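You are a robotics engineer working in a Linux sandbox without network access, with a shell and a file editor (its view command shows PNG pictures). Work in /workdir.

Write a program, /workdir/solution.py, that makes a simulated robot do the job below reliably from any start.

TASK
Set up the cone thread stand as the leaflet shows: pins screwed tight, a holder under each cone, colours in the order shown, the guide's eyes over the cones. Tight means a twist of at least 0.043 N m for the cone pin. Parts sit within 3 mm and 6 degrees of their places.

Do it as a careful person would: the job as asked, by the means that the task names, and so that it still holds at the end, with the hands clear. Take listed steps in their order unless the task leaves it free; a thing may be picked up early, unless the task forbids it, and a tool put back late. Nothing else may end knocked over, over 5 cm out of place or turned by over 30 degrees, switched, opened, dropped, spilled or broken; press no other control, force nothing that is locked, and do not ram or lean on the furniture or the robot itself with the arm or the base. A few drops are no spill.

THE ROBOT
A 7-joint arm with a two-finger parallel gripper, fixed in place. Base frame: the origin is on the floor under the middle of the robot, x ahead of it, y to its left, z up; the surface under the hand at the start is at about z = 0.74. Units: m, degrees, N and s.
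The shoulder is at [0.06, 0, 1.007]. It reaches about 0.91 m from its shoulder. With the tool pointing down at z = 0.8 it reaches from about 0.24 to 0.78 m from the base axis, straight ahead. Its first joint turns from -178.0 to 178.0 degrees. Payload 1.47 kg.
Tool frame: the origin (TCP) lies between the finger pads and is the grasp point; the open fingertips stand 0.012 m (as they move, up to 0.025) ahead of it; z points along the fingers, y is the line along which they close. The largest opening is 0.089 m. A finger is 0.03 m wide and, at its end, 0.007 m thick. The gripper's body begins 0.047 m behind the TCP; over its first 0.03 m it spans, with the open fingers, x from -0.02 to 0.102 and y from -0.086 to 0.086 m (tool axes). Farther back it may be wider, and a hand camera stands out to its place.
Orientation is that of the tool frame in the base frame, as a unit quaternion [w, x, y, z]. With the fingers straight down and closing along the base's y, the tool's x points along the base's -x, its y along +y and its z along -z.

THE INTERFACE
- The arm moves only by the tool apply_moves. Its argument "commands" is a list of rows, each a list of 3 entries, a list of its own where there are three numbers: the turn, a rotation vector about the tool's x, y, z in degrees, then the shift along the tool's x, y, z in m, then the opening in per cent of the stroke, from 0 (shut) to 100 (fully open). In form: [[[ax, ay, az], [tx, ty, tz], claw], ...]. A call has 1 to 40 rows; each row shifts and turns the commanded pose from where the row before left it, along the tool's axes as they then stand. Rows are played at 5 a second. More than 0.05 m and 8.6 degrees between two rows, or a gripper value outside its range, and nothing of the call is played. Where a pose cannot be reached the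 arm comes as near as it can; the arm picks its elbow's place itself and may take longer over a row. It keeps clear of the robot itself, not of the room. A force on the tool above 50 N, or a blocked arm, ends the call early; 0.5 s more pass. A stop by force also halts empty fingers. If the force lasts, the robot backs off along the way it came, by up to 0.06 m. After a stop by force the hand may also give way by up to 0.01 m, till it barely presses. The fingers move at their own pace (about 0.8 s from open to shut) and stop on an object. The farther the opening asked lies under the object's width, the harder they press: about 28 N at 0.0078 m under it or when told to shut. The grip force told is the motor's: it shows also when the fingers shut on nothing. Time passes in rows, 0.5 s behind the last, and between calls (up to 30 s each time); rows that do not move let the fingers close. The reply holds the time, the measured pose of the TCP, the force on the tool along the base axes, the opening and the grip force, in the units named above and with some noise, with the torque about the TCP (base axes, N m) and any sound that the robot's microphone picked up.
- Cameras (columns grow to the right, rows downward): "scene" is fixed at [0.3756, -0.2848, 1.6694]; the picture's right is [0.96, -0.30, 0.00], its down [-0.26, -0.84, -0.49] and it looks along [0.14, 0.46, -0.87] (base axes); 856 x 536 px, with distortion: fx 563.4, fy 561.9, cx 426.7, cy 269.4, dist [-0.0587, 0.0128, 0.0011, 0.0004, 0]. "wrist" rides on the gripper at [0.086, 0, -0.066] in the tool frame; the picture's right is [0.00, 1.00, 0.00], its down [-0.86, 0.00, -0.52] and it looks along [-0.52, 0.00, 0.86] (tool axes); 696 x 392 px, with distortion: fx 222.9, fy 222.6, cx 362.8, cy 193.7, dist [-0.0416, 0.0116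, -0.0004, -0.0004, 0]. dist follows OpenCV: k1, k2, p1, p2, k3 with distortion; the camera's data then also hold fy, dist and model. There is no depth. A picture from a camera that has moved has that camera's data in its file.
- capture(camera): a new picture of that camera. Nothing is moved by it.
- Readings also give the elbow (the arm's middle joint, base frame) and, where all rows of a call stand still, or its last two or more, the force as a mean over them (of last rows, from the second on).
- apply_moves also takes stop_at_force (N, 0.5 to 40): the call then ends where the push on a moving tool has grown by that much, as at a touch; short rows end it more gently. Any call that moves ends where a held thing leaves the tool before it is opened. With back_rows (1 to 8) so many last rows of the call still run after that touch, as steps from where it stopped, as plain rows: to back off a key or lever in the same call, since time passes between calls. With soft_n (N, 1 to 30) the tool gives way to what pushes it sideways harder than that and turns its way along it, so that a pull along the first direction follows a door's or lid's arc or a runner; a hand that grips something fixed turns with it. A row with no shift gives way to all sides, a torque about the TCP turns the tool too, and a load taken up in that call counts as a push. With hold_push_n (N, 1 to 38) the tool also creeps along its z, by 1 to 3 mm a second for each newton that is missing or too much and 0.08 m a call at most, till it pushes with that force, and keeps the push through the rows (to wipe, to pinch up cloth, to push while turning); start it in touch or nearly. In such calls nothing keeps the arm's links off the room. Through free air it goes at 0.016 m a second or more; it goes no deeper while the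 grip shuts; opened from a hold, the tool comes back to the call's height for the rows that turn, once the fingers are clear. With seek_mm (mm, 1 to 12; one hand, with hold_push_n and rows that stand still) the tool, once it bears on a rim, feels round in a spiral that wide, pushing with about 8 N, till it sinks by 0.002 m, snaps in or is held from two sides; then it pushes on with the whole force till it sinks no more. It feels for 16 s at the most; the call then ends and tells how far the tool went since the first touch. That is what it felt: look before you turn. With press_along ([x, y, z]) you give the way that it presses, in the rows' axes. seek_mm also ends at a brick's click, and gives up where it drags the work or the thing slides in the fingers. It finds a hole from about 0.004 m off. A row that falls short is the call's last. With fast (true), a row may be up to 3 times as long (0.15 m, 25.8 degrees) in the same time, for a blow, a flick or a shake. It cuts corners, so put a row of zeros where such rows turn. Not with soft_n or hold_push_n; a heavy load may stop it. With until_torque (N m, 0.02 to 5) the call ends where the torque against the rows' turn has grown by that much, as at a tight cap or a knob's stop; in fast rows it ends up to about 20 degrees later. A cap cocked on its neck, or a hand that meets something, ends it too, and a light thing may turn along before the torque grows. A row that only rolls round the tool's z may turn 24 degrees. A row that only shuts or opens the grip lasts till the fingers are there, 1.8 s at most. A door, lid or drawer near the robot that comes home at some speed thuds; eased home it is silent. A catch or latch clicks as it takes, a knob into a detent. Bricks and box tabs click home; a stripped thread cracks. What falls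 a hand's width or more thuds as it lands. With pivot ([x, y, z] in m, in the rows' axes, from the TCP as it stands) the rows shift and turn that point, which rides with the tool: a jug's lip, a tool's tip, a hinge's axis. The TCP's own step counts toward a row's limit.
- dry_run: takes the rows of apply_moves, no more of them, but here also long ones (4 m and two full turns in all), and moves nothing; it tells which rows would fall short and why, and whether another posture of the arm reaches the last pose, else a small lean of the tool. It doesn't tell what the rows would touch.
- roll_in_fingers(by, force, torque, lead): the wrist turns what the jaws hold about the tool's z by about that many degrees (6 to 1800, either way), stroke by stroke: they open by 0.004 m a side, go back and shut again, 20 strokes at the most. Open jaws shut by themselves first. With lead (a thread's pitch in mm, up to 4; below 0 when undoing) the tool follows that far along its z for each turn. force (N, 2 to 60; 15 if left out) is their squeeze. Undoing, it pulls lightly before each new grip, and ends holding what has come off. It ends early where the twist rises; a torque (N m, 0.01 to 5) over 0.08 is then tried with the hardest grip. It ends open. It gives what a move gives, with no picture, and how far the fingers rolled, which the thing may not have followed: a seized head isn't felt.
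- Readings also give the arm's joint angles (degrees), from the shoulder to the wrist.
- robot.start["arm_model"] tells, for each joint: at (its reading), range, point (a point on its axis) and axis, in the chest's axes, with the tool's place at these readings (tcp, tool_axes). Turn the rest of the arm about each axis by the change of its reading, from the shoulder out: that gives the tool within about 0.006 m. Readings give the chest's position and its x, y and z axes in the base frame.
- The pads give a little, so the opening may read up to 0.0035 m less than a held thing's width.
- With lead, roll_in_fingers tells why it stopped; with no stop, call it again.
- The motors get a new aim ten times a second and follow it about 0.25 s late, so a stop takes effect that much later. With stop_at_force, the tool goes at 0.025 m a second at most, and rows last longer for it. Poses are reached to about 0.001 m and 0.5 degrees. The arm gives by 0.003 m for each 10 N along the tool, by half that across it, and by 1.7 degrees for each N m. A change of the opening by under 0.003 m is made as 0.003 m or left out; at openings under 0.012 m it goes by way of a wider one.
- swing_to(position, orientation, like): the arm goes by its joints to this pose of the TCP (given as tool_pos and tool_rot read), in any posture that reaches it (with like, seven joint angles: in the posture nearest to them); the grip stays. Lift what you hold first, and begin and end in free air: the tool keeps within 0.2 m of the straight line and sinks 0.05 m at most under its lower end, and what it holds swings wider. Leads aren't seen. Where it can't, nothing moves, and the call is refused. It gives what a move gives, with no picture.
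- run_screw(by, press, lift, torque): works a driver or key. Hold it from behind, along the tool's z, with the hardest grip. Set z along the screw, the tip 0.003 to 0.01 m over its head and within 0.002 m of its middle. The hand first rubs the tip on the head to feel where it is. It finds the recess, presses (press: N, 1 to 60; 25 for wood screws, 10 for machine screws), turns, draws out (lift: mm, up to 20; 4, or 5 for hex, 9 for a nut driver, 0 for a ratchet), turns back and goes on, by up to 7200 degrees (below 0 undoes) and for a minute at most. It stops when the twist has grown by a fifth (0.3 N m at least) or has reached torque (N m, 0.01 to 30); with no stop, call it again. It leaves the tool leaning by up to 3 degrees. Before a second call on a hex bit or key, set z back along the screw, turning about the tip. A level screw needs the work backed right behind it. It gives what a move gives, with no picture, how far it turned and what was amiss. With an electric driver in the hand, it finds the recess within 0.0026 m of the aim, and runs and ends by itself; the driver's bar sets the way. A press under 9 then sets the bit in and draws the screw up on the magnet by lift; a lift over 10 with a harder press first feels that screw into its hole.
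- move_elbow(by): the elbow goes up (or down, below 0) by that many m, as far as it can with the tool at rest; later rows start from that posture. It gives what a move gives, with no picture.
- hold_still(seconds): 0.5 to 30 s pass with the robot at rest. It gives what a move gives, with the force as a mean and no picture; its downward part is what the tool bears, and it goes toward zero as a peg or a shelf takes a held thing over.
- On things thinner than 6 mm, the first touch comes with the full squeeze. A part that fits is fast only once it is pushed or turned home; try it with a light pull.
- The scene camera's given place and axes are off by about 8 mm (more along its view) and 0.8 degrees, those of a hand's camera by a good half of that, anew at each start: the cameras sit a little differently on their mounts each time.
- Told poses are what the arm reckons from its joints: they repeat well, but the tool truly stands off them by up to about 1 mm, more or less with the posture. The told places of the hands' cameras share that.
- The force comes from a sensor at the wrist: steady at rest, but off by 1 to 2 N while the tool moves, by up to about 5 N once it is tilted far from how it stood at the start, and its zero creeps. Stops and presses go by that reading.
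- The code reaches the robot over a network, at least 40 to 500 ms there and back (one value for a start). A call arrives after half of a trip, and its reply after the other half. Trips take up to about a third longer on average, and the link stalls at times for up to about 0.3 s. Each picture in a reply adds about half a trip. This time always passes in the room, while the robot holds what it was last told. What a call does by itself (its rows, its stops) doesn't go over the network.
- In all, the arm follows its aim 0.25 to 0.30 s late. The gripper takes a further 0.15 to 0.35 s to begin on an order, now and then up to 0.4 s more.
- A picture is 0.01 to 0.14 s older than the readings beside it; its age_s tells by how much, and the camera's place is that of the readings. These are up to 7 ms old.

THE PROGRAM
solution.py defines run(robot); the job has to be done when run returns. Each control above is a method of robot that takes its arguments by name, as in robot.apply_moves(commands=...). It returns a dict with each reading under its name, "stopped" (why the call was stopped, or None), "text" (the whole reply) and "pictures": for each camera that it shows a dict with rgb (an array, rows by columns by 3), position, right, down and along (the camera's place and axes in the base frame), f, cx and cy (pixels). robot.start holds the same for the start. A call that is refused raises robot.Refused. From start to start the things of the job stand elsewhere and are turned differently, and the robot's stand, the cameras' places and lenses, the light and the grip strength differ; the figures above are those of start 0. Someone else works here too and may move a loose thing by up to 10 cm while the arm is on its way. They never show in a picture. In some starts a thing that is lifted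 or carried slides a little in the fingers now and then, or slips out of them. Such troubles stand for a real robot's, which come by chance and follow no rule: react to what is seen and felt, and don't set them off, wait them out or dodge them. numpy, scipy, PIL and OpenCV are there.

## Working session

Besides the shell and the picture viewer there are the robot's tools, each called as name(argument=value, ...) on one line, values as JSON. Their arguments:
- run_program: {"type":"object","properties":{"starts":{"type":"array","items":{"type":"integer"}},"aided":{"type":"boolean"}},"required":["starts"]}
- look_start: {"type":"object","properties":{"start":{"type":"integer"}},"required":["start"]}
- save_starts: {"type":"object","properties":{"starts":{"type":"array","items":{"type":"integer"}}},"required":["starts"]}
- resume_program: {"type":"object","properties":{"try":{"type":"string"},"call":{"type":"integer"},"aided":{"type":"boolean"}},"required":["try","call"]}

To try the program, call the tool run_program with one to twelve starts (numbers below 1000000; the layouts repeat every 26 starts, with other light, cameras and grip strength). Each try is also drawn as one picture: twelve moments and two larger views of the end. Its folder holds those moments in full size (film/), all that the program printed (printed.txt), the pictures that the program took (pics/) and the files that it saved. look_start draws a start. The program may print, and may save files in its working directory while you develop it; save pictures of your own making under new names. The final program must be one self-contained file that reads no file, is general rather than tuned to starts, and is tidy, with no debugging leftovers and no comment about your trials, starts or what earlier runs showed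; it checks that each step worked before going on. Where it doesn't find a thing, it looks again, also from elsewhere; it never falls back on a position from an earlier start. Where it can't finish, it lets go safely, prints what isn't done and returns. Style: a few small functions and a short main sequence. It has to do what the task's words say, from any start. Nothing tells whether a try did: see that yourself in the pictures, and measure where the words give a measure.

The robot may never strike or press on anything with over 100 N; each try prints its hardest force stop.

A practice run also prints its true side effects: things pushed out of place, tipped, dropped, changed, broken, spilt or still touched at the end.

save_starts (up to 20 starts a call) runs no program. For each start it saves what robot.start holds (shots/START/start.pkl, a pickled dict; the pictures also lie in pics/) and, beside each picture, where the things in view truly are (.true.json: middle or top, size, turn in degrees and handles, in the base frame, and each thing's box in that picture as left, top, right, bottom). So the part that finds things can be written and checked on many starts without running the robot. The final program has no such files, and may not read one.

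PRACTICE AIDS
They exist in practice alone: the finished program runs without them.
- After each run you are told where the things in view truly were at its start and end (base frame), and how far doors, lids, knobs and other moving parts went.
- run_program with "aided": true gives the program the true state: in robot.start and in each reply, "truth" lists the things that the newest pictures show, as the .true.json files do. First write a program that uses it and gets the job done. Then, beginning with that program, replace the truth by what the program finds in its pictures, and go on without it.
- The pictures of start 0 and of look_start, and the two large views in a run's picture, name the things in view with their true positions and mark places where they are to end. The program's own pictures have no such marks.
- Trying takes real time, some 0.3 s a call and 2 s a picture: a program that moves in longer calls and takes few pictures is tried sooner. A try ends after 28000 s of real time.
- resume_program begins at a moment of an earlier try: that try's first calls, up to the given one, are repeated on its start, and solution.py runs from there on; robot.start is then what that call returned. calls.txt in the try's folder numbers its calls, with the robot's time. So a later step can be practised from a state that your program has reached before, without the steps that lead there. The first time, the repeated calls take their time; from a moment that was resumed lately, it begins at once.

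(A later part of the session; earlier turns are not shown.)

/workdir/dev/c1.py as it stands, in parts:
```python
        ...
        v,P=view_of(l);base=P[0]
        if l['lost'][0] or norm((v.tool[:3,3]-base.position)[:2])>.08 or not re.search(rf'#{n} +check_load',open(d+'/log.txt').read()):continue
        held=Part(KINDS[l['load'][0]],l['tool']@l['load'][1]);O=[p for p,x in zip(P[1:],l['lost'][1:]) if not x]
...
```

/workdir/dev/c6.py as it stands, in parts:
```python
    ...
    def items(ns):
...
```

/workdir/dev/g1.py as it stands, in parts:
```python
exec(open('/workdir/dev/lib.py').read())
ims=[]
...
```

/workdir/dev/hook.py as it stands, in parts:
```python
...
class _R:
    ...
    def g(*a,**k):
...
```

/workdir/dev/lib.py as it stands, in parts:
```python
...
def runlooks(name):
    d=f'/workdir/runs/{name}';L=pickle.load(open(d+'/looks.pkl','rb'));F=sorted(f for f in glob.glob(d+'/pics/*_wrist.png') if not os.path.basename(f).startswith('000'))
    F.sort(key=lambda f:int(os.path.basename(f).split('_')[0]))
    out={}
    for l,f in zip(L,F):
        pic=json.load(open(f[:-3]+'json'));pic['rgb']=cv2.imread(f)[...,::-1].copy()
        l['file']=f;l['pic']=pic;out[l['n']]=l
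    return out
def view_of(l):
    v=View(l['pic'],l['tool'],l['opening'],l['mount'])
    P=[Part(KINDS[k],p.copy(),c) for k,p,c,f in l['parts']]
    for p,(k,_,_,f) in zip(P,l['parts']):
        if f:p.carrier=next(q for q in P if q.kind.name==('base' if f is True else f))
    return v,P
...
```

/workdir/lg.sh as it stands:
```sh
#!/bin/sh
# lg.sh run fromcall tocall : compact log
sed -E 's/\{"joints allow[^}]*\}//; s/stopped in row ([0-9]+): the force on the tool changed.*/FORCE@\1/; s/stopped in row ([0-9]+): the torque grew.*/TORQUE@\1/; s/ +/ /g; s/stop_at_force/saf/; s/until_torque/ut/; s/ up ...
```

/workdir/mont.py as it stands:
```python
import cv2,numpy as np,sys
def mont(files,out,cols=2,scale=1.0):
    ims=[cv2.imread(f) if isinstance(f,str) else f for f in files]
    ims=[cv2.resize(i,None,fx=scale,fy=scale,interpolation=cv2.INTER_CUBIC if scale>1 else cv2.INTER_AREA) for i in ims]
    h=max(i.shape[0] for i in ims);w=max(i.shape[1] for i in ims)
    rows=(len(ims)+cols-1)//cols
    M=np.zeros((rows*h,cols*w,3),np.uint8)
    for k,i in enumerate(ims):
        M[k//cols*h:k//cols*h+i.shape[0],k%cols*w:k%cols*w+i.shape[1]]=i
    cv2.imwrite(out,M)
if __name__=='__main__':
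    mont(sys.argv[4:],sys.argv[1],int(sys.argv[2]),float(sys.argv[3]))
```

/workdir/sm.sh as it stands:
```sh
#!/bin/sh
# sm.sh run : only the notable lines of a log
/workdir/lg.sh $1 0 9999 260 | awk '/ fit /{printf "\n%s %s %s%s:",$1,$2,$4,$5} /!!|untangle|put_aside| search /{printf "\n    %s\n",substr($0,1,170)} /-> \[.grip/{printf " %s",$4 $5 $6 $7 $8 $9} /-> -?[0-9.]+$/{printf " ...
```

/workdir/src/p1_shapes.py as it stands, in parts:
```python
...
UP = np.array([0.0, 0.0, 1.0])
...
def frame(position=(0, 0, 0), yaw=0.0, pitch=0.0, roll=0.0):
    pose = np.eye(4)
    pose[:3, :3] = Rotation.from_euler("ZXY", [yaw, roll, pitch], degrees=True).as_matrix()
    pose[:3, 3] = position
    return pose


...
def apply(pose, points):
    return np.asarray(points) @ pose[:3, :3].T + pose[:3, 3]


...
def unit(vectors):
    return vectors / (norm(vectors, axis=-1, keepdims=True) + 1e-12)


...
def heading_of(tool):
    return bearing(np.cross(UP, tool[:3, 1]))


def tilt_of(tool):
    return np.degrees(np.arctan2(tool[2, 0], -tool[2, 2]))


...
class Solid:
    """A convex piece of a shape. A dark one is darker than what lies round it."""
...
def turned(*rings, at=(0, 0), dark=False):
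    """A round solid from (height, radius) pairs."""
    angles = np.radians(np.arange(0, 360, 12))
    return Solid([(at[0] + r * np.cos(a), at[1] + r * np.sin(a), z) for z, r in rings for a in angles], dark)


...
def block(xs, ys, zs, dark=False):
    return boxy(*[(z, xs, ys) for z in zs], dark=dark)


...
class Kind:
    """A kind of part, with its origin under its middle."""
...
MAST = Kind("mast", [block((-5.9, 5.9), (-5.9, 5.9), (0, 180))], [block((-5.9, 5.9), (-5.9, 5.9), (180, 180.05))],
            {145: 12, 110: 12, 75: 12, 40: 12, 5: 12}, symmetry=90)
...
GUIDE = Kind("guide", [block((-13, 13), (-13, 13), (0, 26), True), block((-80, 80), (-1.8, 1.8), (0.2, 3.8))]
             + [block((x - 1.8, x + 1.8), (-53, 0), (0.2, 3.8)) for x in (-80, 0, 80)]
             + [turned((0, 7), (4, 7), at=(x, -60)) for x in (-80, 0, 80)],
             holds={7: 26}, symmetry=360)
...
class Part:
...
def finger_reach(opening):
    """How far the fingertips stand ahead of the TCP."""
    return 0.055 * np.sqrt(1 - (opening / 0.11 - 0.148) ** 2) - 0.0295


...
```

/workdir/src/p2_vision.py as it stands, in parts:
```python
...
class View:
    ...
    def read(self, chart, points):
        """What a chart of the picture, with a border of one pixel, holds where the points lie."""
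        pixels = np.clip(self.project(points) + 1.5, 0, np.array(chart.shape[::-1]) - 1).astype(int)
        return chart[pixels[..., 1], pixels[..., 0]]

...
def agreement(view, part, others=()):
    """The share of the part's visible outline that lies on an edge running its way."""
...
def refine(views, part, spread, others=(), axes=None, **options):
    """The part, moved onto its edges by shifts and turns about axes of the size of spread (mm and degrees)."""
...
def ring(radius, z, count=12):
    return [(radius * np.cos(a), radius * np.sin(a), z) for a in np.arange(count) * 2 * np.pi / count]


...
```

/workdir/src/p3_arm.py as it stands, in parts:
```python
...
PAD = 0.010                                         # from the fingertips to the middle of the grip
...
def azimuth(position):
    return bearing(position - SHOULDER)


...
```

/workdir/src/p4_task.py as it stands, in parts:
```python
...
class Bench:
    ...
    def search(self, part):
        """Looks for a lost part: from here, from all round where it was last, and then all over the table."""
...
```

View /workdir/tmp/v.png

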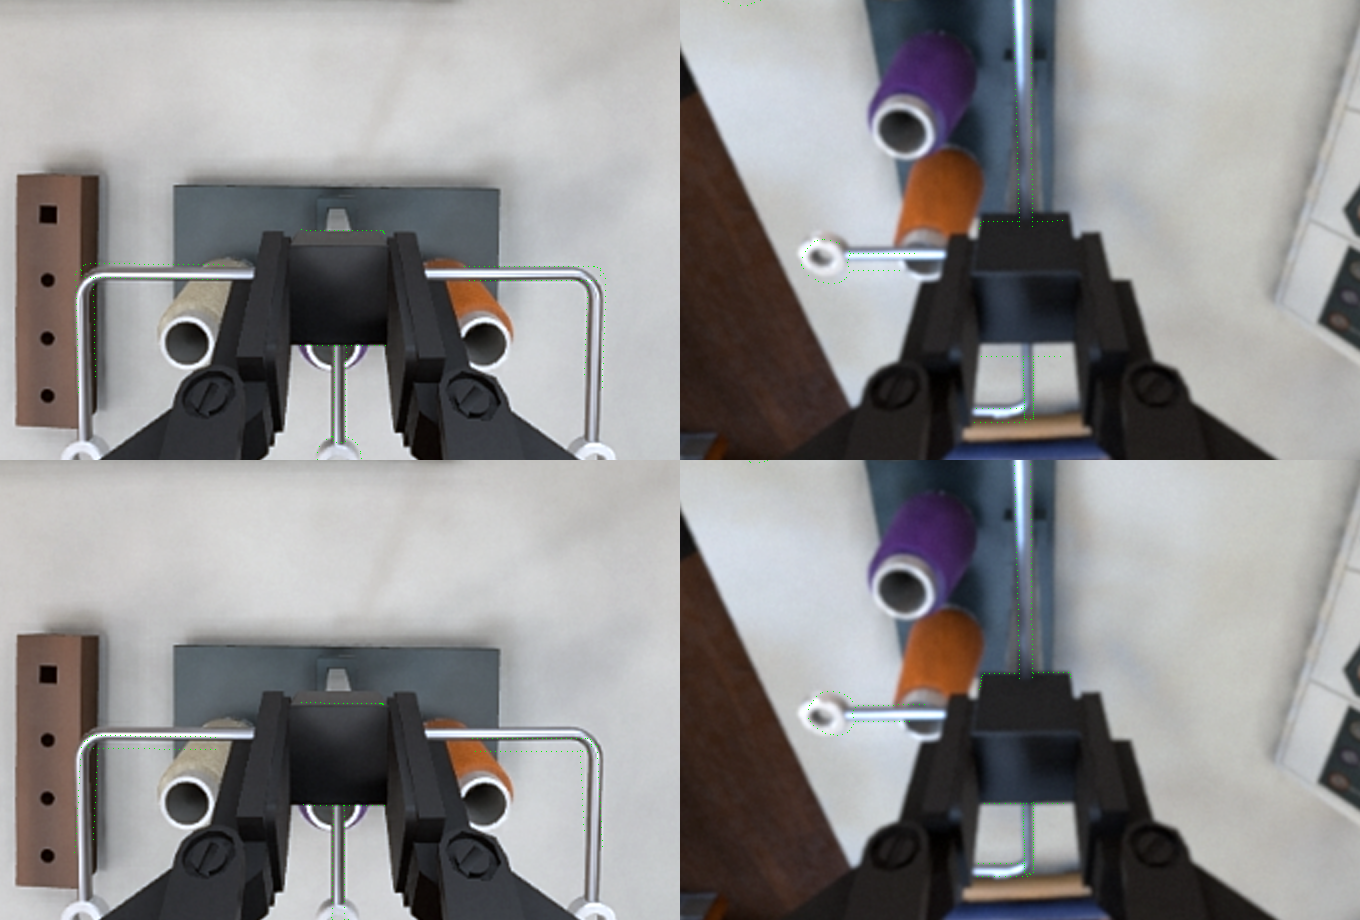

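```bash
cd /workdir && export OMP_NUM_THREADS=1; cat > dev/g2.py <<'E'
exec(open('/workdir/dev/lib.py').read())
import re
def wire(r,z,*path):
    out=[]
    for p,q in zip(path,path[1:]):
        n=np.cross(unit(np.r_[np.subtract(q,p),0]),UP)
        out.append(Solid([np.r_[e,z]+a*n+b*UP for e in (p,q) for a,b,_ in ring(r,0,8)]))
    return out
def model(r,z,b,eye=7,h=26,ey=60):
    k=b*.29
    S=[block((-13,13),(-13,13),(0,h),True)]+wire(r,z,(-80,-53),(-80,-b),(-80+k,-k),(-80+b,0),(80-b,0),(80-k,-k),(80,-b),(80,-53))+wire(r,z,(0,0),(0,-53))+[turned((z-2,eye),(z+2,eye),at=(x,-ey)) for x in(-80,0,80)]
    return Kind('guide',S,holds={7:26},symmetry=360)
D=[]
for d in sorted(glob.glob('/workdir/runs/0[23][790]_*')):
    r=os.path.basename(d)
    if not os.path.exists(d+'/looks.pkl'):continue
    L=runlooks(r);T=open(d+'/log.txt').read();c=0
    for n,l in L.items():
        if l['load'] and l['load'][0]=='guide' and re.search(rf'#{n} +check_load',T) and not c:
            c=1;v,P=view_of(l);D.append((r,n,v,[p for p,x in zip(P,l['lost']) if not x],l['tool']@l['load'][1]))
print(len(D))
def test(K,name,show=False):
    R=[]
    for r,n,v,O,pose in D:
        held=Part(K,pose);pads=frame(apply(v.tool,UP*(finger_reach(v.opening)-PAD)),heading_of(v.tool))
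        f=refine([v],held,(1,1,0,0,0,0),O,pads,reaches=(4,3,2,2));g=refine([v],held,(3,1,4,0,4,0),O,pads)
        R.append([agreement(v,f,O),agreement(v,g,O),*((f.position-held.position)@pads[:3,:3]*1e3)[:2],*((g.position-held.position)@pads[:3,:3]*1e3)[::2],np.degrees(np.arccos(min(1,g.pose[2,2])))])
    R=np.array(R);print(name,'median',np.median(R,0).round(2),'p15',np.percentile(R[:,:2],15,axis=0).round(2),'absmed',np.median(abs(R[:,2:]),0).round(2),flush=True)
test(GUIDE,'old')
for a in [(1.8,2,8),(2,2,8),(2.2,2,8),(2,2,11),(2,2,8,7.5),(2,2,8,6.5),(2,2,8,7,25)]:test(model(*a),a)
E
python3 dev/g2.py; for r in runs/030_*; do r=$(basename $r); echo "$r $(./sm.sh $r | grep -E '^[0-9.]+ #[0-9]+ (mast|guide)' | sed -E 's/^[0-9.]+ #[0-9]+ //; s/\(0,: //' | tr '\n' '|' | cut -c1-160)"; done; ./lg.sh 030_start14 128 147 200 | grep -v review
```

```text
27
old median [ 0.48  0.51  0.02 -0.35 -0.22 -1.17  0.83] p15 [0.2  0.44] absmed [0.61 0.49 0.79 1.36 0.83]
(1.8, 2, 8) median [ 0.57  0.59  0.21 -0.28  0.32  0.39  0.65] p15 [0.4  0.52] absmed [0.61 0.64 0.67 0.76 0.65]
(2, 2, 8) median [ 0.56  0.56  0.01 -0.19  0.29  0.3   0.51] p15 [0.26 0.5 ] absmed [0.58 0.65 0.68 0.98 0.51]
(2.2, 2, 8) median [ 0.52  0.57  0.27 -0.26  0.1   0.17  0.56] p15 [0.38 0.5 ] absmed [0.71 0.53 0.71 0.85 0.56]
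(2, 2, 11) median [ 0.55  0.56 -0.02 -0.09  0.27  0.35  0.58] p15 [0.37 0.47] absmed [0.62 0.64 0.69 0.92 0.58]
(2, 2, 8, 7.5) median [ 0.56  0.55  0.11 -0.18  0.37  0.21  0.62] p15 [0.44 0.48] absmed [0.66 0.55 0.71 0.83 0.62]
(2, 2, 8, 6.5) median [ 0.56  0.58  0.14 -0.14  0.16  0.11  0.65] p15 [0.41 0.5 ] absmed [0.68 0.56 0.67 0.65 0.65]
(2, 2, 8, 7, 25) median [ 0.58  0.63 -0.07 -0.11  0.2   0.56  0.42] p15 [0.35 0.51] absmed [0.59 0.61 0.67 1.05 0.42]
030_start11 mast(turn0t0L145o40s0c1.2) L28.1p True0.87|guide(turn180t0L7o54s0c2.2) L18.6 L18.5ppp L18.6 L18.4ppp L18.5ppp L18.4ppp L18.4ppp L18.3ppp L18.5ppp L18.2ppp L18.3
030_start14 mast(turn0t0L145o40s0c1.3) L28.0p True0.75|guide(turn180t0L7o54s0c2.0) L19.9 L19.9 L19.8 L-0.3 True0.69|
030_start15 mast(turn0t15L145o40s0c1.9) L27.7p True0.94|guide(turn270t15L7o54s0c2.9) L-0.1|
030_start17 mast(turn0t0L145o40s0c1.6) L-0.1 True0.81|guide(turn270t45L7o54s0c6.9) L0.3 True0.62|
030_start18 mast(turn0t30L145o40s0c3.6) L0.2 True0.66|guide(turn180t30L7o54s0c5.2) L0.2 True0.52|
030_start19 mast(turn0t15L145o40s0c1.8) L0.2 True0.87|guide(turn180t0L7o54s0c2.5) L19.9 L19.8 L19.9 L19.8 L19.7 L-0.2 True0.69|
030_start20 mast(turn0t0L145o40s0c1.4) L-0.2 True0.86|guide(turn0t0L7o54s0c2.3) L6.4ppp True0.56|
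030_start22 mast(turn0t0L145o40s0c1.5) L0.1 True0.89|guide(turn90t15L7o54s0c2.2)|
030_start23 mast(turn0t15L145o40s0c1.8) L-0.3 True0.93|guide(turn90t0L7o54s0c2.0) L19.8 L19.9 L20.0 L-0.1 True0.6|
030_start24 mast(turn0t0L145o40s0c1.2) L29.5 L3.4p True0.8|guide(turn90t0L7o54s0c2.0) L20.2 L20.3 L20.0 L20.1 L20.3 L0.0 True0.68|
030_start25 mast(turn0t15L145o40s0c1.8) L27.8p True0.91|guide(turn0t0L7o54s0c2.6)|
030_start26 mast(turn0t15L145o40s0c1.8) L-0.0 True0.86|guide(turn90t30L7o54s0c3.5)|
 267.0 #128 check_load
 267.0 #128 -> load moved [0. 0. 0.] lean 0.8 y0.0 [0.14, 0.21, 0.27, 0.25, 0.22, 0.3, 0.18, 0.13, 0.16, 0.17] [] est mid [587.8 322.6 822.6]
 267.0 #128 confirm base[578.7 303.8 740. ] y162.1
 267.0 #128 -> base[577.9 303.1 740. ] y162.0 0.94
 267.0 #128 -> [583.8 321.2 755. ] h-168.0 t180.0 cpu1.1
 267.0 #128 seat [584.4 321.3 826.2] h12.0 t-0.2 place[583.8 321.2 755. ]
 267.0 #128 lower [579.2 318.2 826.2] h12.0 t-0.2 0.029
 267.0 #129 . 4 [578.2 318.1 852.5] h12.1 t-0.5 F [1.4 0.4 3.7] M0.010 w9.9 g28 J32,33,0,90,0,57,19 e0 
 269.1 #130 . 3 {'saf': 4} [579.3 318. 852.3] h12.1 t-0.6 F [ 1.1 -0.1 3.9] M0.010 w9.9 g28 J32,34,-0,89,0,58,19 e1 
 270.3 #131 . 14 {'saf': 4} [581.3 318.7 850.7] h12.1 t-0.2 F [0.3 0. 0.1] M0.000 w9.9 g28 J32,34,-0,89,0,57,19 e0 FORCE@4
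 271.6 #131 -> 24.5
 271.6 #131 lower [584.4 321.3 847.7] h12.0 t-0.2 0.010
 271.6 #132 . 4 [583.3 321.5 857.8] h12.1 t-0.2 F [ 0.2 -0.2 0.2] M0.000 w9.9 g28 J32,34,0,88,0,58,19 e1 
 273.1 #133 . 3 {'saf': 4} [585.4 321. 855.2] h12.1 t-0.2 F [-0.1 -0.1 0.1] M0.000 w9.9 g28 J31,34,0,88,0,58,19 e1 
 274.6 #134 . 8 {'saf': 4} [585. 320.9 849.7] h12.1 t-0.2 F [0. 0. 0.4] M0.010 w9.9 g28 J31,35,0,88,0,57,19 e1 FORCE@5
 276.2 #134 -> 2.0
 276.2 #135 . 5 {'seek_mm': 2} [583.8 321.4 786.3] h10.6 t-0.2 F [-0.5 -4.6 8.6] M0.020 w9.9 g27 J32,40,0,90,-0,50,21 e0 {'the tool went since the first touch': [-0.001, 0.0008, -0.0001]}
 299.5 #135 let_go
 299.5 #136 . 1 [583.5 322.3 786.4] h10.4 t-0.2 F [0.1 0. 1. ] M0.000 w37.7 g0 J32,40,0,90,-0,50,21 e0 
 301.9 #137 . 4 [582.3 323.5 837. ] h11.9 t-0.1 F [ 0.1 -0.2 0.8] M0.000 w37.7 g0 J31,36,1,89,-0,56,20 e2 
 303.4 #137 screw pin[583.8 321.2 755. ] y12.0
 303.4 #137 best_stroke pin[583.8 321.2 755. ] y12.0
 303.4 #137 -> ['grip(turn160 t0 L46 o38 s0.0 cinf)', '280.000'] cpu0.3
 303.4 #137 reach_round pin[583.8 321.2 755. ] y12.0 grip(turn160 t0 L46 o38 s0.0 cinf)
 303.4 #139 . 27 [583.6 321.6 881.7] h171.3 t0.2 F [-0.1 0. 1. ] M0.000 w37.7 g0 J10,36,29,86,-18,63,-129 e53 
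 309.9 #140 . move_ 0 {'by': 0.1} [583.7 321.5 881.8] h171.3 t0.2 F [0.5 0.2 1.1] M0.000 w37.7 g0 J20,33,14,86,-9,62,-135 e26 {'out of reach, approached as far as the arm can': 'row 1'}
 311.1 #141 -> [] cpu1.3
 311.1 #141 confirm base[577.9 303.1 740. ] y162.0
 311.1 #141 -> base[578.3 303.6 740. ] y162.1 0.92
 311.1 #142 . 3 [583.6 321.5 876.4] h171.9 t-0.2 F [-0.2 0.1 0.8] M0.010 w37.7 g0 J20,33,15,87,-9,60,-135 e27 
 314.0 #143 . 4 {'saf': 8} [584.3 321.9 826.2] h171.3 t0.3 F [0.3 0.5 0.8] M0.010 w37.7 g0 J20,38,14,89,-10,55,-134 e30 
 317.1 #143 stroke pin[584.1 321.7 755. ] y12.1 280.000 0 1
 317.1 #144 . 1 [584.3 321.9 826.2] h171.3 t0.3 F [0.2 0.2 0.9] M0.010 w0.0 g22 J20,38,14,89,-10,55,-134 e30 
 318.6 #144 let_go
 318.6 #145 . 1 [584.3 322. 826.2] h171.3 t0.3 F [0.1 0.3 0.9] M0.010 w38.1 g0 J20,38,14,89,-10,55,-134 e30 
 320.1 #146 . 4 [584. 321.7 881.1] h171.3 t0.3 F [-0.2 0.1 0.7] M0.010 w38.1 g0 J20,34,15,86,-9,62,-134 e28 
 321.5 #146 !! TROUBLE the fingers missed the pin 0.92
 321.5 #146 search pin[584.1 321.7 755. ] y12.1 LOST
 321.5 #146 scan pin[584.1 321.7 755. ] y12.1 LOST [584.1 321.7 795.8]
```

```bash
cd /workdir && export OMP_NUM_THREADS=1; cat > dev/g3.py <<'E'
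exec(open('/workdir/dev/lib.py').read())
import re
np.set_printoptions(precision=1,suppress=True,linewidth=200,floatmode='fixed',sign=' ')
OFF=np.array([(0,0,0)]+ring(1.8,0,6)+ring(3.4,0,12))
for d in sorted(glob.glob('/workdir/runs/0[23][790]_*')):
    r=os.path.basename(d)
    if not os.path.exists(d+'/looks.pkl') or r<'027':continue
    T=open(d+'/log.txt').read();m=re.search(r'sits mast.*\n.*#(\d+) +-> True',T)
    if not m:continue
    L=runlooks(r);l=L[int(m.group(1))];v,P=view_of(l);mast=next(p for p in P if p.kind is MAST);O=[p for p,x in zip(P,l['lost']) if not x]
    f=refine([v],mast,(.3,.3,0,1,1,2),O);top=apply(f.pose,UP*.18);nom=apply(mast.pose,UP*.18)
    G=T[m.end():];seats=list(re.finditer(r' seat \[.*h(\S+) t(\S+) place\[ *([-\d.]+) +([-\d.]+)',G))
    if not seats:continue
    s=seats[-1];pl=np.array([float(s.group(3)),float(s.group(4))]);k=len(re.findall(r' lower ',G[s.end():].split('let_go')[0]))-1
    lm=re.findall(r'load moved \[ *([-\d.]+) +([-\d.]+)',G[:s.start()])[-1]
    print(r[4:].ljust(8),'mast hand t%2.0f'%tilt_of(v.tool),'top-nom',(top-nom)[:2]*1e3,'place-nom',pl-nom[:2]*1e3,'peck',k,OFF[k][:2],'in at-nom',pl+OFF[k][:2]-nom[:2]*1e3,'load',np.array(lm,float),'h',s.group(1),'t',s.group(2),'az %.0f'%azimuth(top))
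E
python3 dev/g3.py
```

```text
start21  mast hand t30 top-nom [-1.0  0.1] place-nom [ 1.9 -0.7] peck 0 [ 0.0  0.0] in at-nom [ 1.9 -0.7] load [ 1.5 -1.1] h 95.0 t 0.3 az 32
start3   mast hand t30 top-nom [-0.8  0.5] place-nom [ 0.5 -1.3] peck 4 [-1.8  0.0] in at-nom [-1.3 -1.3] load [-0.1  1.0] h 87.0 t 60.0 az 29
start8   mast hand t14 top-nom [-0.5 -0.1] place-nom [-0.2  0.0] peck 0 [ 0.0  0.0] in at-nom [-0.2  0.0] load [ 0.4 -0.2] h 32.7 t 44.9 az 23
start9   mast hand t15 top-nom [-0.3 -0.3] place-nom [ 0.2 -1.2] peck 0 [ 0.0  0.0] in at-nom [ 0.2 -1.2] load [ 0.4 -1.1] h 89.4 t 29.9 az 33
start1   mast hand t29 top-nom [-0.1 -0.4] place-nom [ 0.8 -0.0] peck 0 [ 0.0  0.0] in at-nom [ 0.8 -0.0] load [-0.6 -0.6] h 77.6 t 0.2 az 23
start10  mast hand t15 top-nom [-3.3  0.1] place-nom [-0.3 -0.0] peck 4 [-1.8  0.0] in at-nom [-2.1 -0.0] load [-1.0  0.8] h -7.2 t 30.2 az 32
start11  mast hand t 0 top-nom [-1.7 -2.4] place-nom [ 0.3  0.1] peck 5 [-0.9 -1.6] in at-nom [-0.6 -1.5] load [-1.3 -0.5] h 41.3 t -0.1 az 52
start12  mast hand t15 top-nom [ 0.7 -0.7] place-nom [ 0.6  0.1] peck 1 [ 1.8  0.0] in at-nom [ 2.4  0.1] load [ 0.2  0.0] h 166.1 t 13.2 az 25
start13  mast hand t30 top-nom [-0.6  0.0] place-nom [-0.2  0.2] peck 0 [ 0.0  0.0] in at-nom [-0.2  0.2] load [-0.4  0.6] h 97.9 t 30.0 az 36
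start16  mast hand t15 top-nom [-0.5 -0.2] place-nom [ 1.0  0.3] peck 0 [ 0.0  0.0] in at-nom [ 1.0  0.3] load [-0.0 -0.8] h 11.2 t 0.0 az 24
start2   mast hand t30 top-nom [ 0.1 -0.8] place-nom [ 1.2  1.0] peck 1 [ 1.8  0.0] in at-nom [ 3.0  1.0] load [-0.3  0.6] h 132.9 t -0.1 az 79
start4   mast hand t15 top-nom [-1.6 -0.6] place-nom [-0.6  0.7] peck 0 [ 0.0  0.0] in at-nom [-0.6  0.7] load [ 1.0 -1.1] h -28.5 t 14.8 az 24
start5   mast hand t15 top-nom [-0.7 -0.1] place-nom [ 0.2  0.3] peck 0 [ 0.0  0.0] in at-nom [ 0.2  0.3] load [-0.1  0.1] h -96.2 t 31.0 az 24
start7   mast hand t15 top-nom [-4.9 -0.3] place-nom [ 0.1  0.3] peck 3 [-0.9  1.6] in at-nom [-0.8  1.9] load [ 0.9 -0.8] h 4.3 t 15.0 az 25
start11  mast hand t-1 top-nom [-0.4 -0.8] place-nom [ 0.2 -0.1] peck 4 [-1.8  0.0] in at-nom [-1.6 -0.1] load [ 0.3  1.3] h 41.3 t 0.1 az 52
start14  mast hand t-1 top-nom [ 0.3 -0.5] place-nom [ 0.1 -0.2] peck 3 [-0.9  1.6] in at-nom [-0.8  1.3] load [-0.7  0.2] h -17.9 t 0.1 az 28
start15  mast hand t14 top-nom [ 0.3 -0.4] place-nom [ 0.1  0.3] peck 0 [ 0.0  0.0] in at-nom [ 0.1  0.3] load [ 1.0  1.4] h 53.7 t 15.2 az 61
start17  mast hand t-0 top-nom [-0.8 -0.3] place-nom [-0.6  1.0] peck 0 [ 0.0  0.0] in at-nom [-0.6  1.0] load [ 0.4  1.1] h -50.8 t 44.9 az 24
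start18  mast hand t30 top-nom [-0.8 -0.5] place-nom [ 0.9 -1.0] peck 0 [ 0.0  0.0] in at-nom [ 0.9 -1.0] load [ 0.4  0.2] h 133.4 t 30.3 az 31
start19  mast hand t15 top-nom [-3.1  0.3] place-nom [ 0.7 -0.0] peck 5 [-0.9 -1.6] in at-nom [-0.2 -1.6] load [-0.8 -0.3] h 77.4 t 0.1 az 15
start20  mast hand t-0 top-nom [ 0.2 -0.8] place-nom [ 0.7 -0.1] peck 0 [ 0.0  0.0] in at-nom [ 0.7 -0.1] load [ 0.0  0.0] h -51.4 t 0.1 az 60
start22  mast hand t-0 top-nom [-1.8 -0.4] place-nom [-0.3 -0.1] peck 12 [-2.9  1.7] in at-nom [-3.2  1.6] load [ 0.0  0.0] h 0.0 t 14.9 az 20
start23  mast hand t15 top-nom [-2.1 -0.3] place-nom [-0.0 -0.3] peck 3 [-0.9  1.6] in at-nom [-0.9  1.3] load [-0.6 -0.9] h 2.3 t 0.1 az 23
start24  mast hand t-0 top-nom [-0.1 -1.5] place-nom [ 0.2 -0.1] peck 5 [-0.9 -1.6] in at-nom [-0.7 -1.7] load [ 0.4  0.5] h 136.0 t -0.1 az 46
start25  mast hand t14 top-nom [-2.0 -0.0] place-nom [ 0.4  0.8] peck 4 [-1.8  0.0] in at-nom [-1.4  0.8] load [-0.3  0.5] h -78.8 t 14.9 az 23
```

```bash
cd /workdir && wc -l src/* && cat src/p1_shapes* 
```

```text
  272 src/p1_shapes.py
  412 src/p2_vision.py
  241 src/p3_arm.py
  570 src/p4_task.py
 1495 total
"""Sets up the cone thread stand in the leaflet's order: pins, holders, cones, mast, guide.

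Parts are found by fitting their outlines to the hand camera's pictures, and seated by touch.
Poses are 4x4 matrices in the base frame; shapes are written in mm, all else in m and degrees.
"""
from collections import Counter
from dataclasses import dataclass, field, replace
from functools import lru_cache
from itertools import groupby, product

import cv2
import numpy as np
from numpy.linalg import inv, norm
from scipy.ndimage import maximum_filter1d
from scipy.spatial import ConvexHull, KDTree
from scipy.spatial.transform import Rotation

MM = 0.001
TABLE = 0.74
UP = np.array([0.0, 0.0, 1.0])


class Trouble(Exception):
    """A step did not work out."""


# ---------------------------------------------------------------- poses

def frame(position=(0, 0, 0), yaw=0.0, pitch=0.0, roll=0.0):
    pose = np.eye(4)
    pose[:3, :3] = Rotation.from_euler("ZXY", [yaw, roll, pitch], degrees=True).as_matrix()
    pose[:3, 3] = position
    return pose


def nudge(change):
    """The pose given by three shifts and a rotation vector in radians."""
    pose = np.eye(4)
    pose[:3, :3] = cv2.Rodrigues(np.array(change[3:6], float))[0]
    pose[:3, 3] = change[:3]
    return pose


def apply(pose, points):
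    return np.asarray(points) @ pose[:3, :3].T + pose[:3, 3]


def shifted(pose, by):
    return frame(by) @ pose


def bearing(vector):
    return np.degrees(np.arctan2(vector[1], vector[0]))


def wrap(angle):
    return (angle + 180) % 360 - 180


def unit(vectors):
    return vectors / (norm(vectors, axis=-1, keepdims=True) + 1e-12)


def close(a, b, distance, angle):
    return norm(a[:3, 3] - b[:3, 3]) < distance and np.trace(a[:3, :3].T @ b[:3, :3]) > 1 + 2 * np.cos(np.radians(angle))


def hand(position, heading, tilt=0.0, roll=0.0):
    """A tool pose: the camera lies towards heading, the fingers lean that way by tilt, their closing line by roll."""
    return frame(position, heading, -tilt, roll) @ np.diag([1.0, -1, -1, 1])


def heading_of(tool):
    return bearing(np.cross(UP, tool[:3, 1]))


def tilt_of(tool):
    return np.degrees(np.arctan2(tool[2, 0], -tool[2, 2]))


def roll_of(tool):
    return np.degrees(np.arcsin(-tool[2, 1]))


# ---------------------------------------------------------------- shapes

def along_edges(edges, step):
    """Points about step apart on the edges, and the index of the edge that each lies on."""
    ends = np.cumsum(norm(edges[:, 1] - edges[:, 0], axis=1))
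    at = np.arange(step / 2, ends[-1], step)
    index = np.searchsorted(ends, at)
    back = (ends[index] - at)[:, None] * unit(edges[index, 1] - edges[index, 0])
    return edges[index, 1] - back, index


class Solid:
    """A convex piece of a shape. A dark one is darker than what lies round it."""

    def __init__(self, corners, dark=False):
        self.corners, self.dark = np.array(corners, float) * MM, dark
        hull = ConvexHull(self.corners)
        self.planes = hull.equations
        self.faces = np.array([(a, b) for a, near in enumerate(hull.neighbors) for b in near if a < b])
        self.edges = self.corners[[np.intersect1d(*hull.simplices[pair]) for pair in self.faces]]

    def heights(self, points):
        return points @ self.planes[:, :3].T + self.planes[:, 3]

    def gap(self, points):
        """About how far the nearest of the points is, up to 0.05 m."""
        near = ((points > self.corners.min(0) - 0.05) & (points < self.corners.max(0) + 0.05)).all(1)
        return self.heights(points[near]).max(1).min(initial=0.05)

    def outline(self, eye, step):
        """Points on the silhouette seen from eye, with their directions along it and outwards."""
        facing = self.heights(eye)[self.faces] > 0
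        edges = self.edges[facing[:, 0] != facing[:, 1]]
        points, index = along_edges(edges, min(step, np.ptp(self.corners, axis=0).max() / 4))
        return points, unit(edges[index, 1] - edges[index, 0]), unit(points - self.corners.mean(0))

    def hides(self, eye, points, margin=0.0):
        """Whether the piece, grown by margin, lies between eye and each point."""
        near, far = self.heights(eye) - margin, self.heights(points) - margin
        cut = near / (near - far + 1e-15)
        enters, leaves = np.where(far < near, cut, 0).max(1), np.where(far > near, cut, 1).min(1)
        return np.maximum(enters, 0) < np.minimum(leaves, 1)


def turned(*rings, at=(0, 0), dark=False):
    """A round solid from (height, radius) pairs."""
    angles = np.radians(np.arange(0, 360, 12))
    return Solid([(at[0] + r * np.cos(a), at[1] + r * np.sin(a), z) for z, r in rings for a in angles], dark)


def boxy(*levels, dark=False):
    """A square-edged solid from (height, x range, y range) levels."""
    return Solid([(x, y, z) for z, xs, ys in levels for x in xs for y in ys], dark)


def block(xs, ys, zs, dark=False):
    return boxy(*[(z, xs, ys) for z in zs], dark=dark)


def disc(z, radius, at=(0, 0), dark=False):
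    return turned((z, radius), (z + 0.05, radius), at=at, dark=dark)


@dataclass(eq=False)
class Kind:
    """A kind of part, with its origin under its middle."""
    name: str
    solids: list
    marks: list = field(default_factory=list)       # its upper faces and the openings in them
    holds: dict = field(default_factory=dict)       # how far down on it the fingers may reach, and its width there
    symmetry: int = 15                              # it is the same after a turn by this; 15 stands for round

    def __post_init__(self):
        points = np.vstack([along_edges(solid.edges, 3 * MM)[0] for solid in self.solids])
        self.cloud = points[np.unique(np.round(points / (8 * MM)), axis=0, return_index=True)[1]]
        self.height = max(solid.corners[:, 2].max() for solid in self.solids)
        self.square = self.symmetry > 15


HOLES = [(-80, -19), (0, -19), (80, -19)]           # on the base, left to right with the socket behind
SOCKET = (0, 41)
RACK_PINS = [(-70, 0), (-25, 0), (20, 0)]
RACK_MAST = (70, 0)

BASE = Kind("base", [block((-125, 125), (-61, 61), (3.4, 18), True), block((-13.5, 13.5), (27.5, 54.5), (18, 48))],
            [disc(18, 3.3, at, True) for at in HOLES] + [block((-6.3, 6.3), (34.7, 47.3), (48, 48.05), True)],
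            symmetry=360)
SLAB = Kind("base", BASE.solids[:1], symmetry=180)
RACK = Kind("rack", [block((-95, 100), (-25, 25), (0, 27.5), True)], symmetry=360)
PIN = Kind("pin", [turned((9, 5), (78.5, 5), (81.5, 3.1)), turned((0, 3), (9, 3))], [disc(81.5, 3.1)],
           {46: 10, 28: 10, 64: 10, 10: 10})
HOLDER = Kind("holder", [turned((4, 20.4), (34.2, 15.2)), turned((0, 26), (4, 26))],
              [disc(34.2, 5.1, dark=True), disc(34.2, 15.2), disc(-0.1, 5.1, dark=True)], {11: 39})
CONE = Kind("cone", [turned((5, 25), (10, 28), (86.5, 20.6), (91, 16)), turned((0, 23), (99.5, 14.8))],
            [disc(99.5, 11.9, dark=True)], {58: 45.5, 35: 51, 15: 55})
MAST = Kind("mast", [block((-5.9, 5.9), (-5.9, 5.9), (0, 180))], [block((-5.9, 5.9), (-5.9, 5.9), (180, 180.05))],
            {145: 12, 110: 12, 75: 12, 40: 12, 5: 12}, symmetry=90)
FULL_RACK = Kind("rack", RACK.solids + [turned((25, 5), (82.5, 5), (85.5, 3.1), at=at) for at in RACK_PINS]
                 + [block((64.1, 75.9), (-5.9, 5.9), (25, 184))], symmetry=360)
GUIDE = Kind("guide", [block((-13, 13), (-13, 13), (0, 26), True), block((-80, 80), (-1.8, 1.8), (0.2, 3.8))]
             + [block((x - 1.8, x + 1.8), (-53, 0), (0.2, 3.8)) for x in (-80, 0, 80)]
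             + [turned((0, 7), (4, 7), at=(x, -60)) for x in (-80, 0, 80)],
             holds={7: 26}, symmetry=360)
SEATS = {PIN: (15, 3), HOLDER: (18, 72), CONE: (22, 68), MAST: (18, 30), GUIDE: (178, 20)}  # foot's height, depth


@dataclass(eq=False)
class Part:
    kind: Kind
    pose: np.ndarray
    colour: str = ""
    carrier: object = None                          # the rack or the base, if the part stands in one
    seats: list = field(default_factory=list)       # its places in these
    lost: bool = False                              # whether pose is only where it was last known to be
    seen: float = 0.0                               # the share of it that was in view
    score: float = 0.0                              # how well it matched there

    def __str__(self):
        return f"{self.colour} {self.kind.name}".strip()

    @property
    def position(self):
        return self.pose[:3, 3]

    @property
    def middle(self):
        return apply(self.pose, UP * self.kind.height / 2)

    @property
    def plumb(self):
        return self.pose[2, 2] > np.cos(np.radians(5))

    @property
    def cloud(self):
        return apply(self.pose, self.kind.cloud)


@dataclass(eq=False)
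class Place:
    """Where a part may go: poses that are as good as each other, on a carrier or on the table, and the seat's depth."""
    poses: list
    carrier: Part = None
    depth: float = 0.012

    @property
    def goals(self):
        return [self.carrier.pose @ pose if self.carrier else pose for pose in self.poses]

    @property
    def hover(self):
        """How far over the place a part is held to be looked at."""
        return self.depth + 0.018


def seat_in(carrier, at, kind):
    level, depth = SEATS[kind] if carrier.kind is BASE else (4, 23.5)
    return Place([frame(np.array([*at, level]) * MM, yaw) for yaw in range(0, 360, kind.symmetry)], carrier, depth * MM)


def support(points, parts):
    """How high the table, or the base or the rack on it, is under each of the points."""
    level = np.full(points.shape[:-1], TABLE)
    for part in parts:
        if part.kind in (BASE, RACK):
            slab, local = part.kind.solids[0].corners, (points - part.position) @ part.pose[:3, :3]
            level[((local > slab.min(0)) & (local < slab.max(0)))[..., :2].all(-1)] = TABLE + slab[:, 2].max()
    return level


def finger_reach(opening):
    """How far the fingertips stand ahead of the TCP."""
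    return 0.055 * np.sqrt(1 - (opening / 0.11 - 0.148) ** 2) - 0.0295


@lru_cache(maxsize=None)
def hand_solids(opening_mm):
    """The gripper and its camera in the tool frame; the camera's own pieces come last."""
    half, tip = opening_mm / 2, finger_reach(opening_mm * MM) / MM
    solids = [boxy((-47, (-20, 20), (-50, 50)), (-100, (-31, 31), (-57, 57)), (-150, (-40, 40), (-48, 48)),
                   (-250, (-42, 42), (-42, 42))), block((-57, -28), (-22, 22), (-128, -76))]
    for side in (-1, 1):
        y = side * (half + np.array([0, 7, 13, 24]))
        knuckle = side * np.array([35, 62 + 0.27 * opening_mm])
        solids += [boxy((tip, (-15, 15), y[:2]), (tip - 20, (-15, 15), y[[0, 2]]), (tip - 52, (-15, 15), y[[0, 2]])),
                   boxy((tip - 36, (-13, 13), y[[1, 3]]), (tip - 55, (-13, 13), y[[0, 3]]),
                        (-62, (-13, 13), knuckle), (-90, (-13, 13), knuckle))]
    return solids + [boxy((-92, (72, 104), (-18, 18)), (-54, (72, 104), (-18, 18))),
                     boxy((-125, (25, 45), (-6, 6)), (-80, (72, 90), (-6, 6)))]
```

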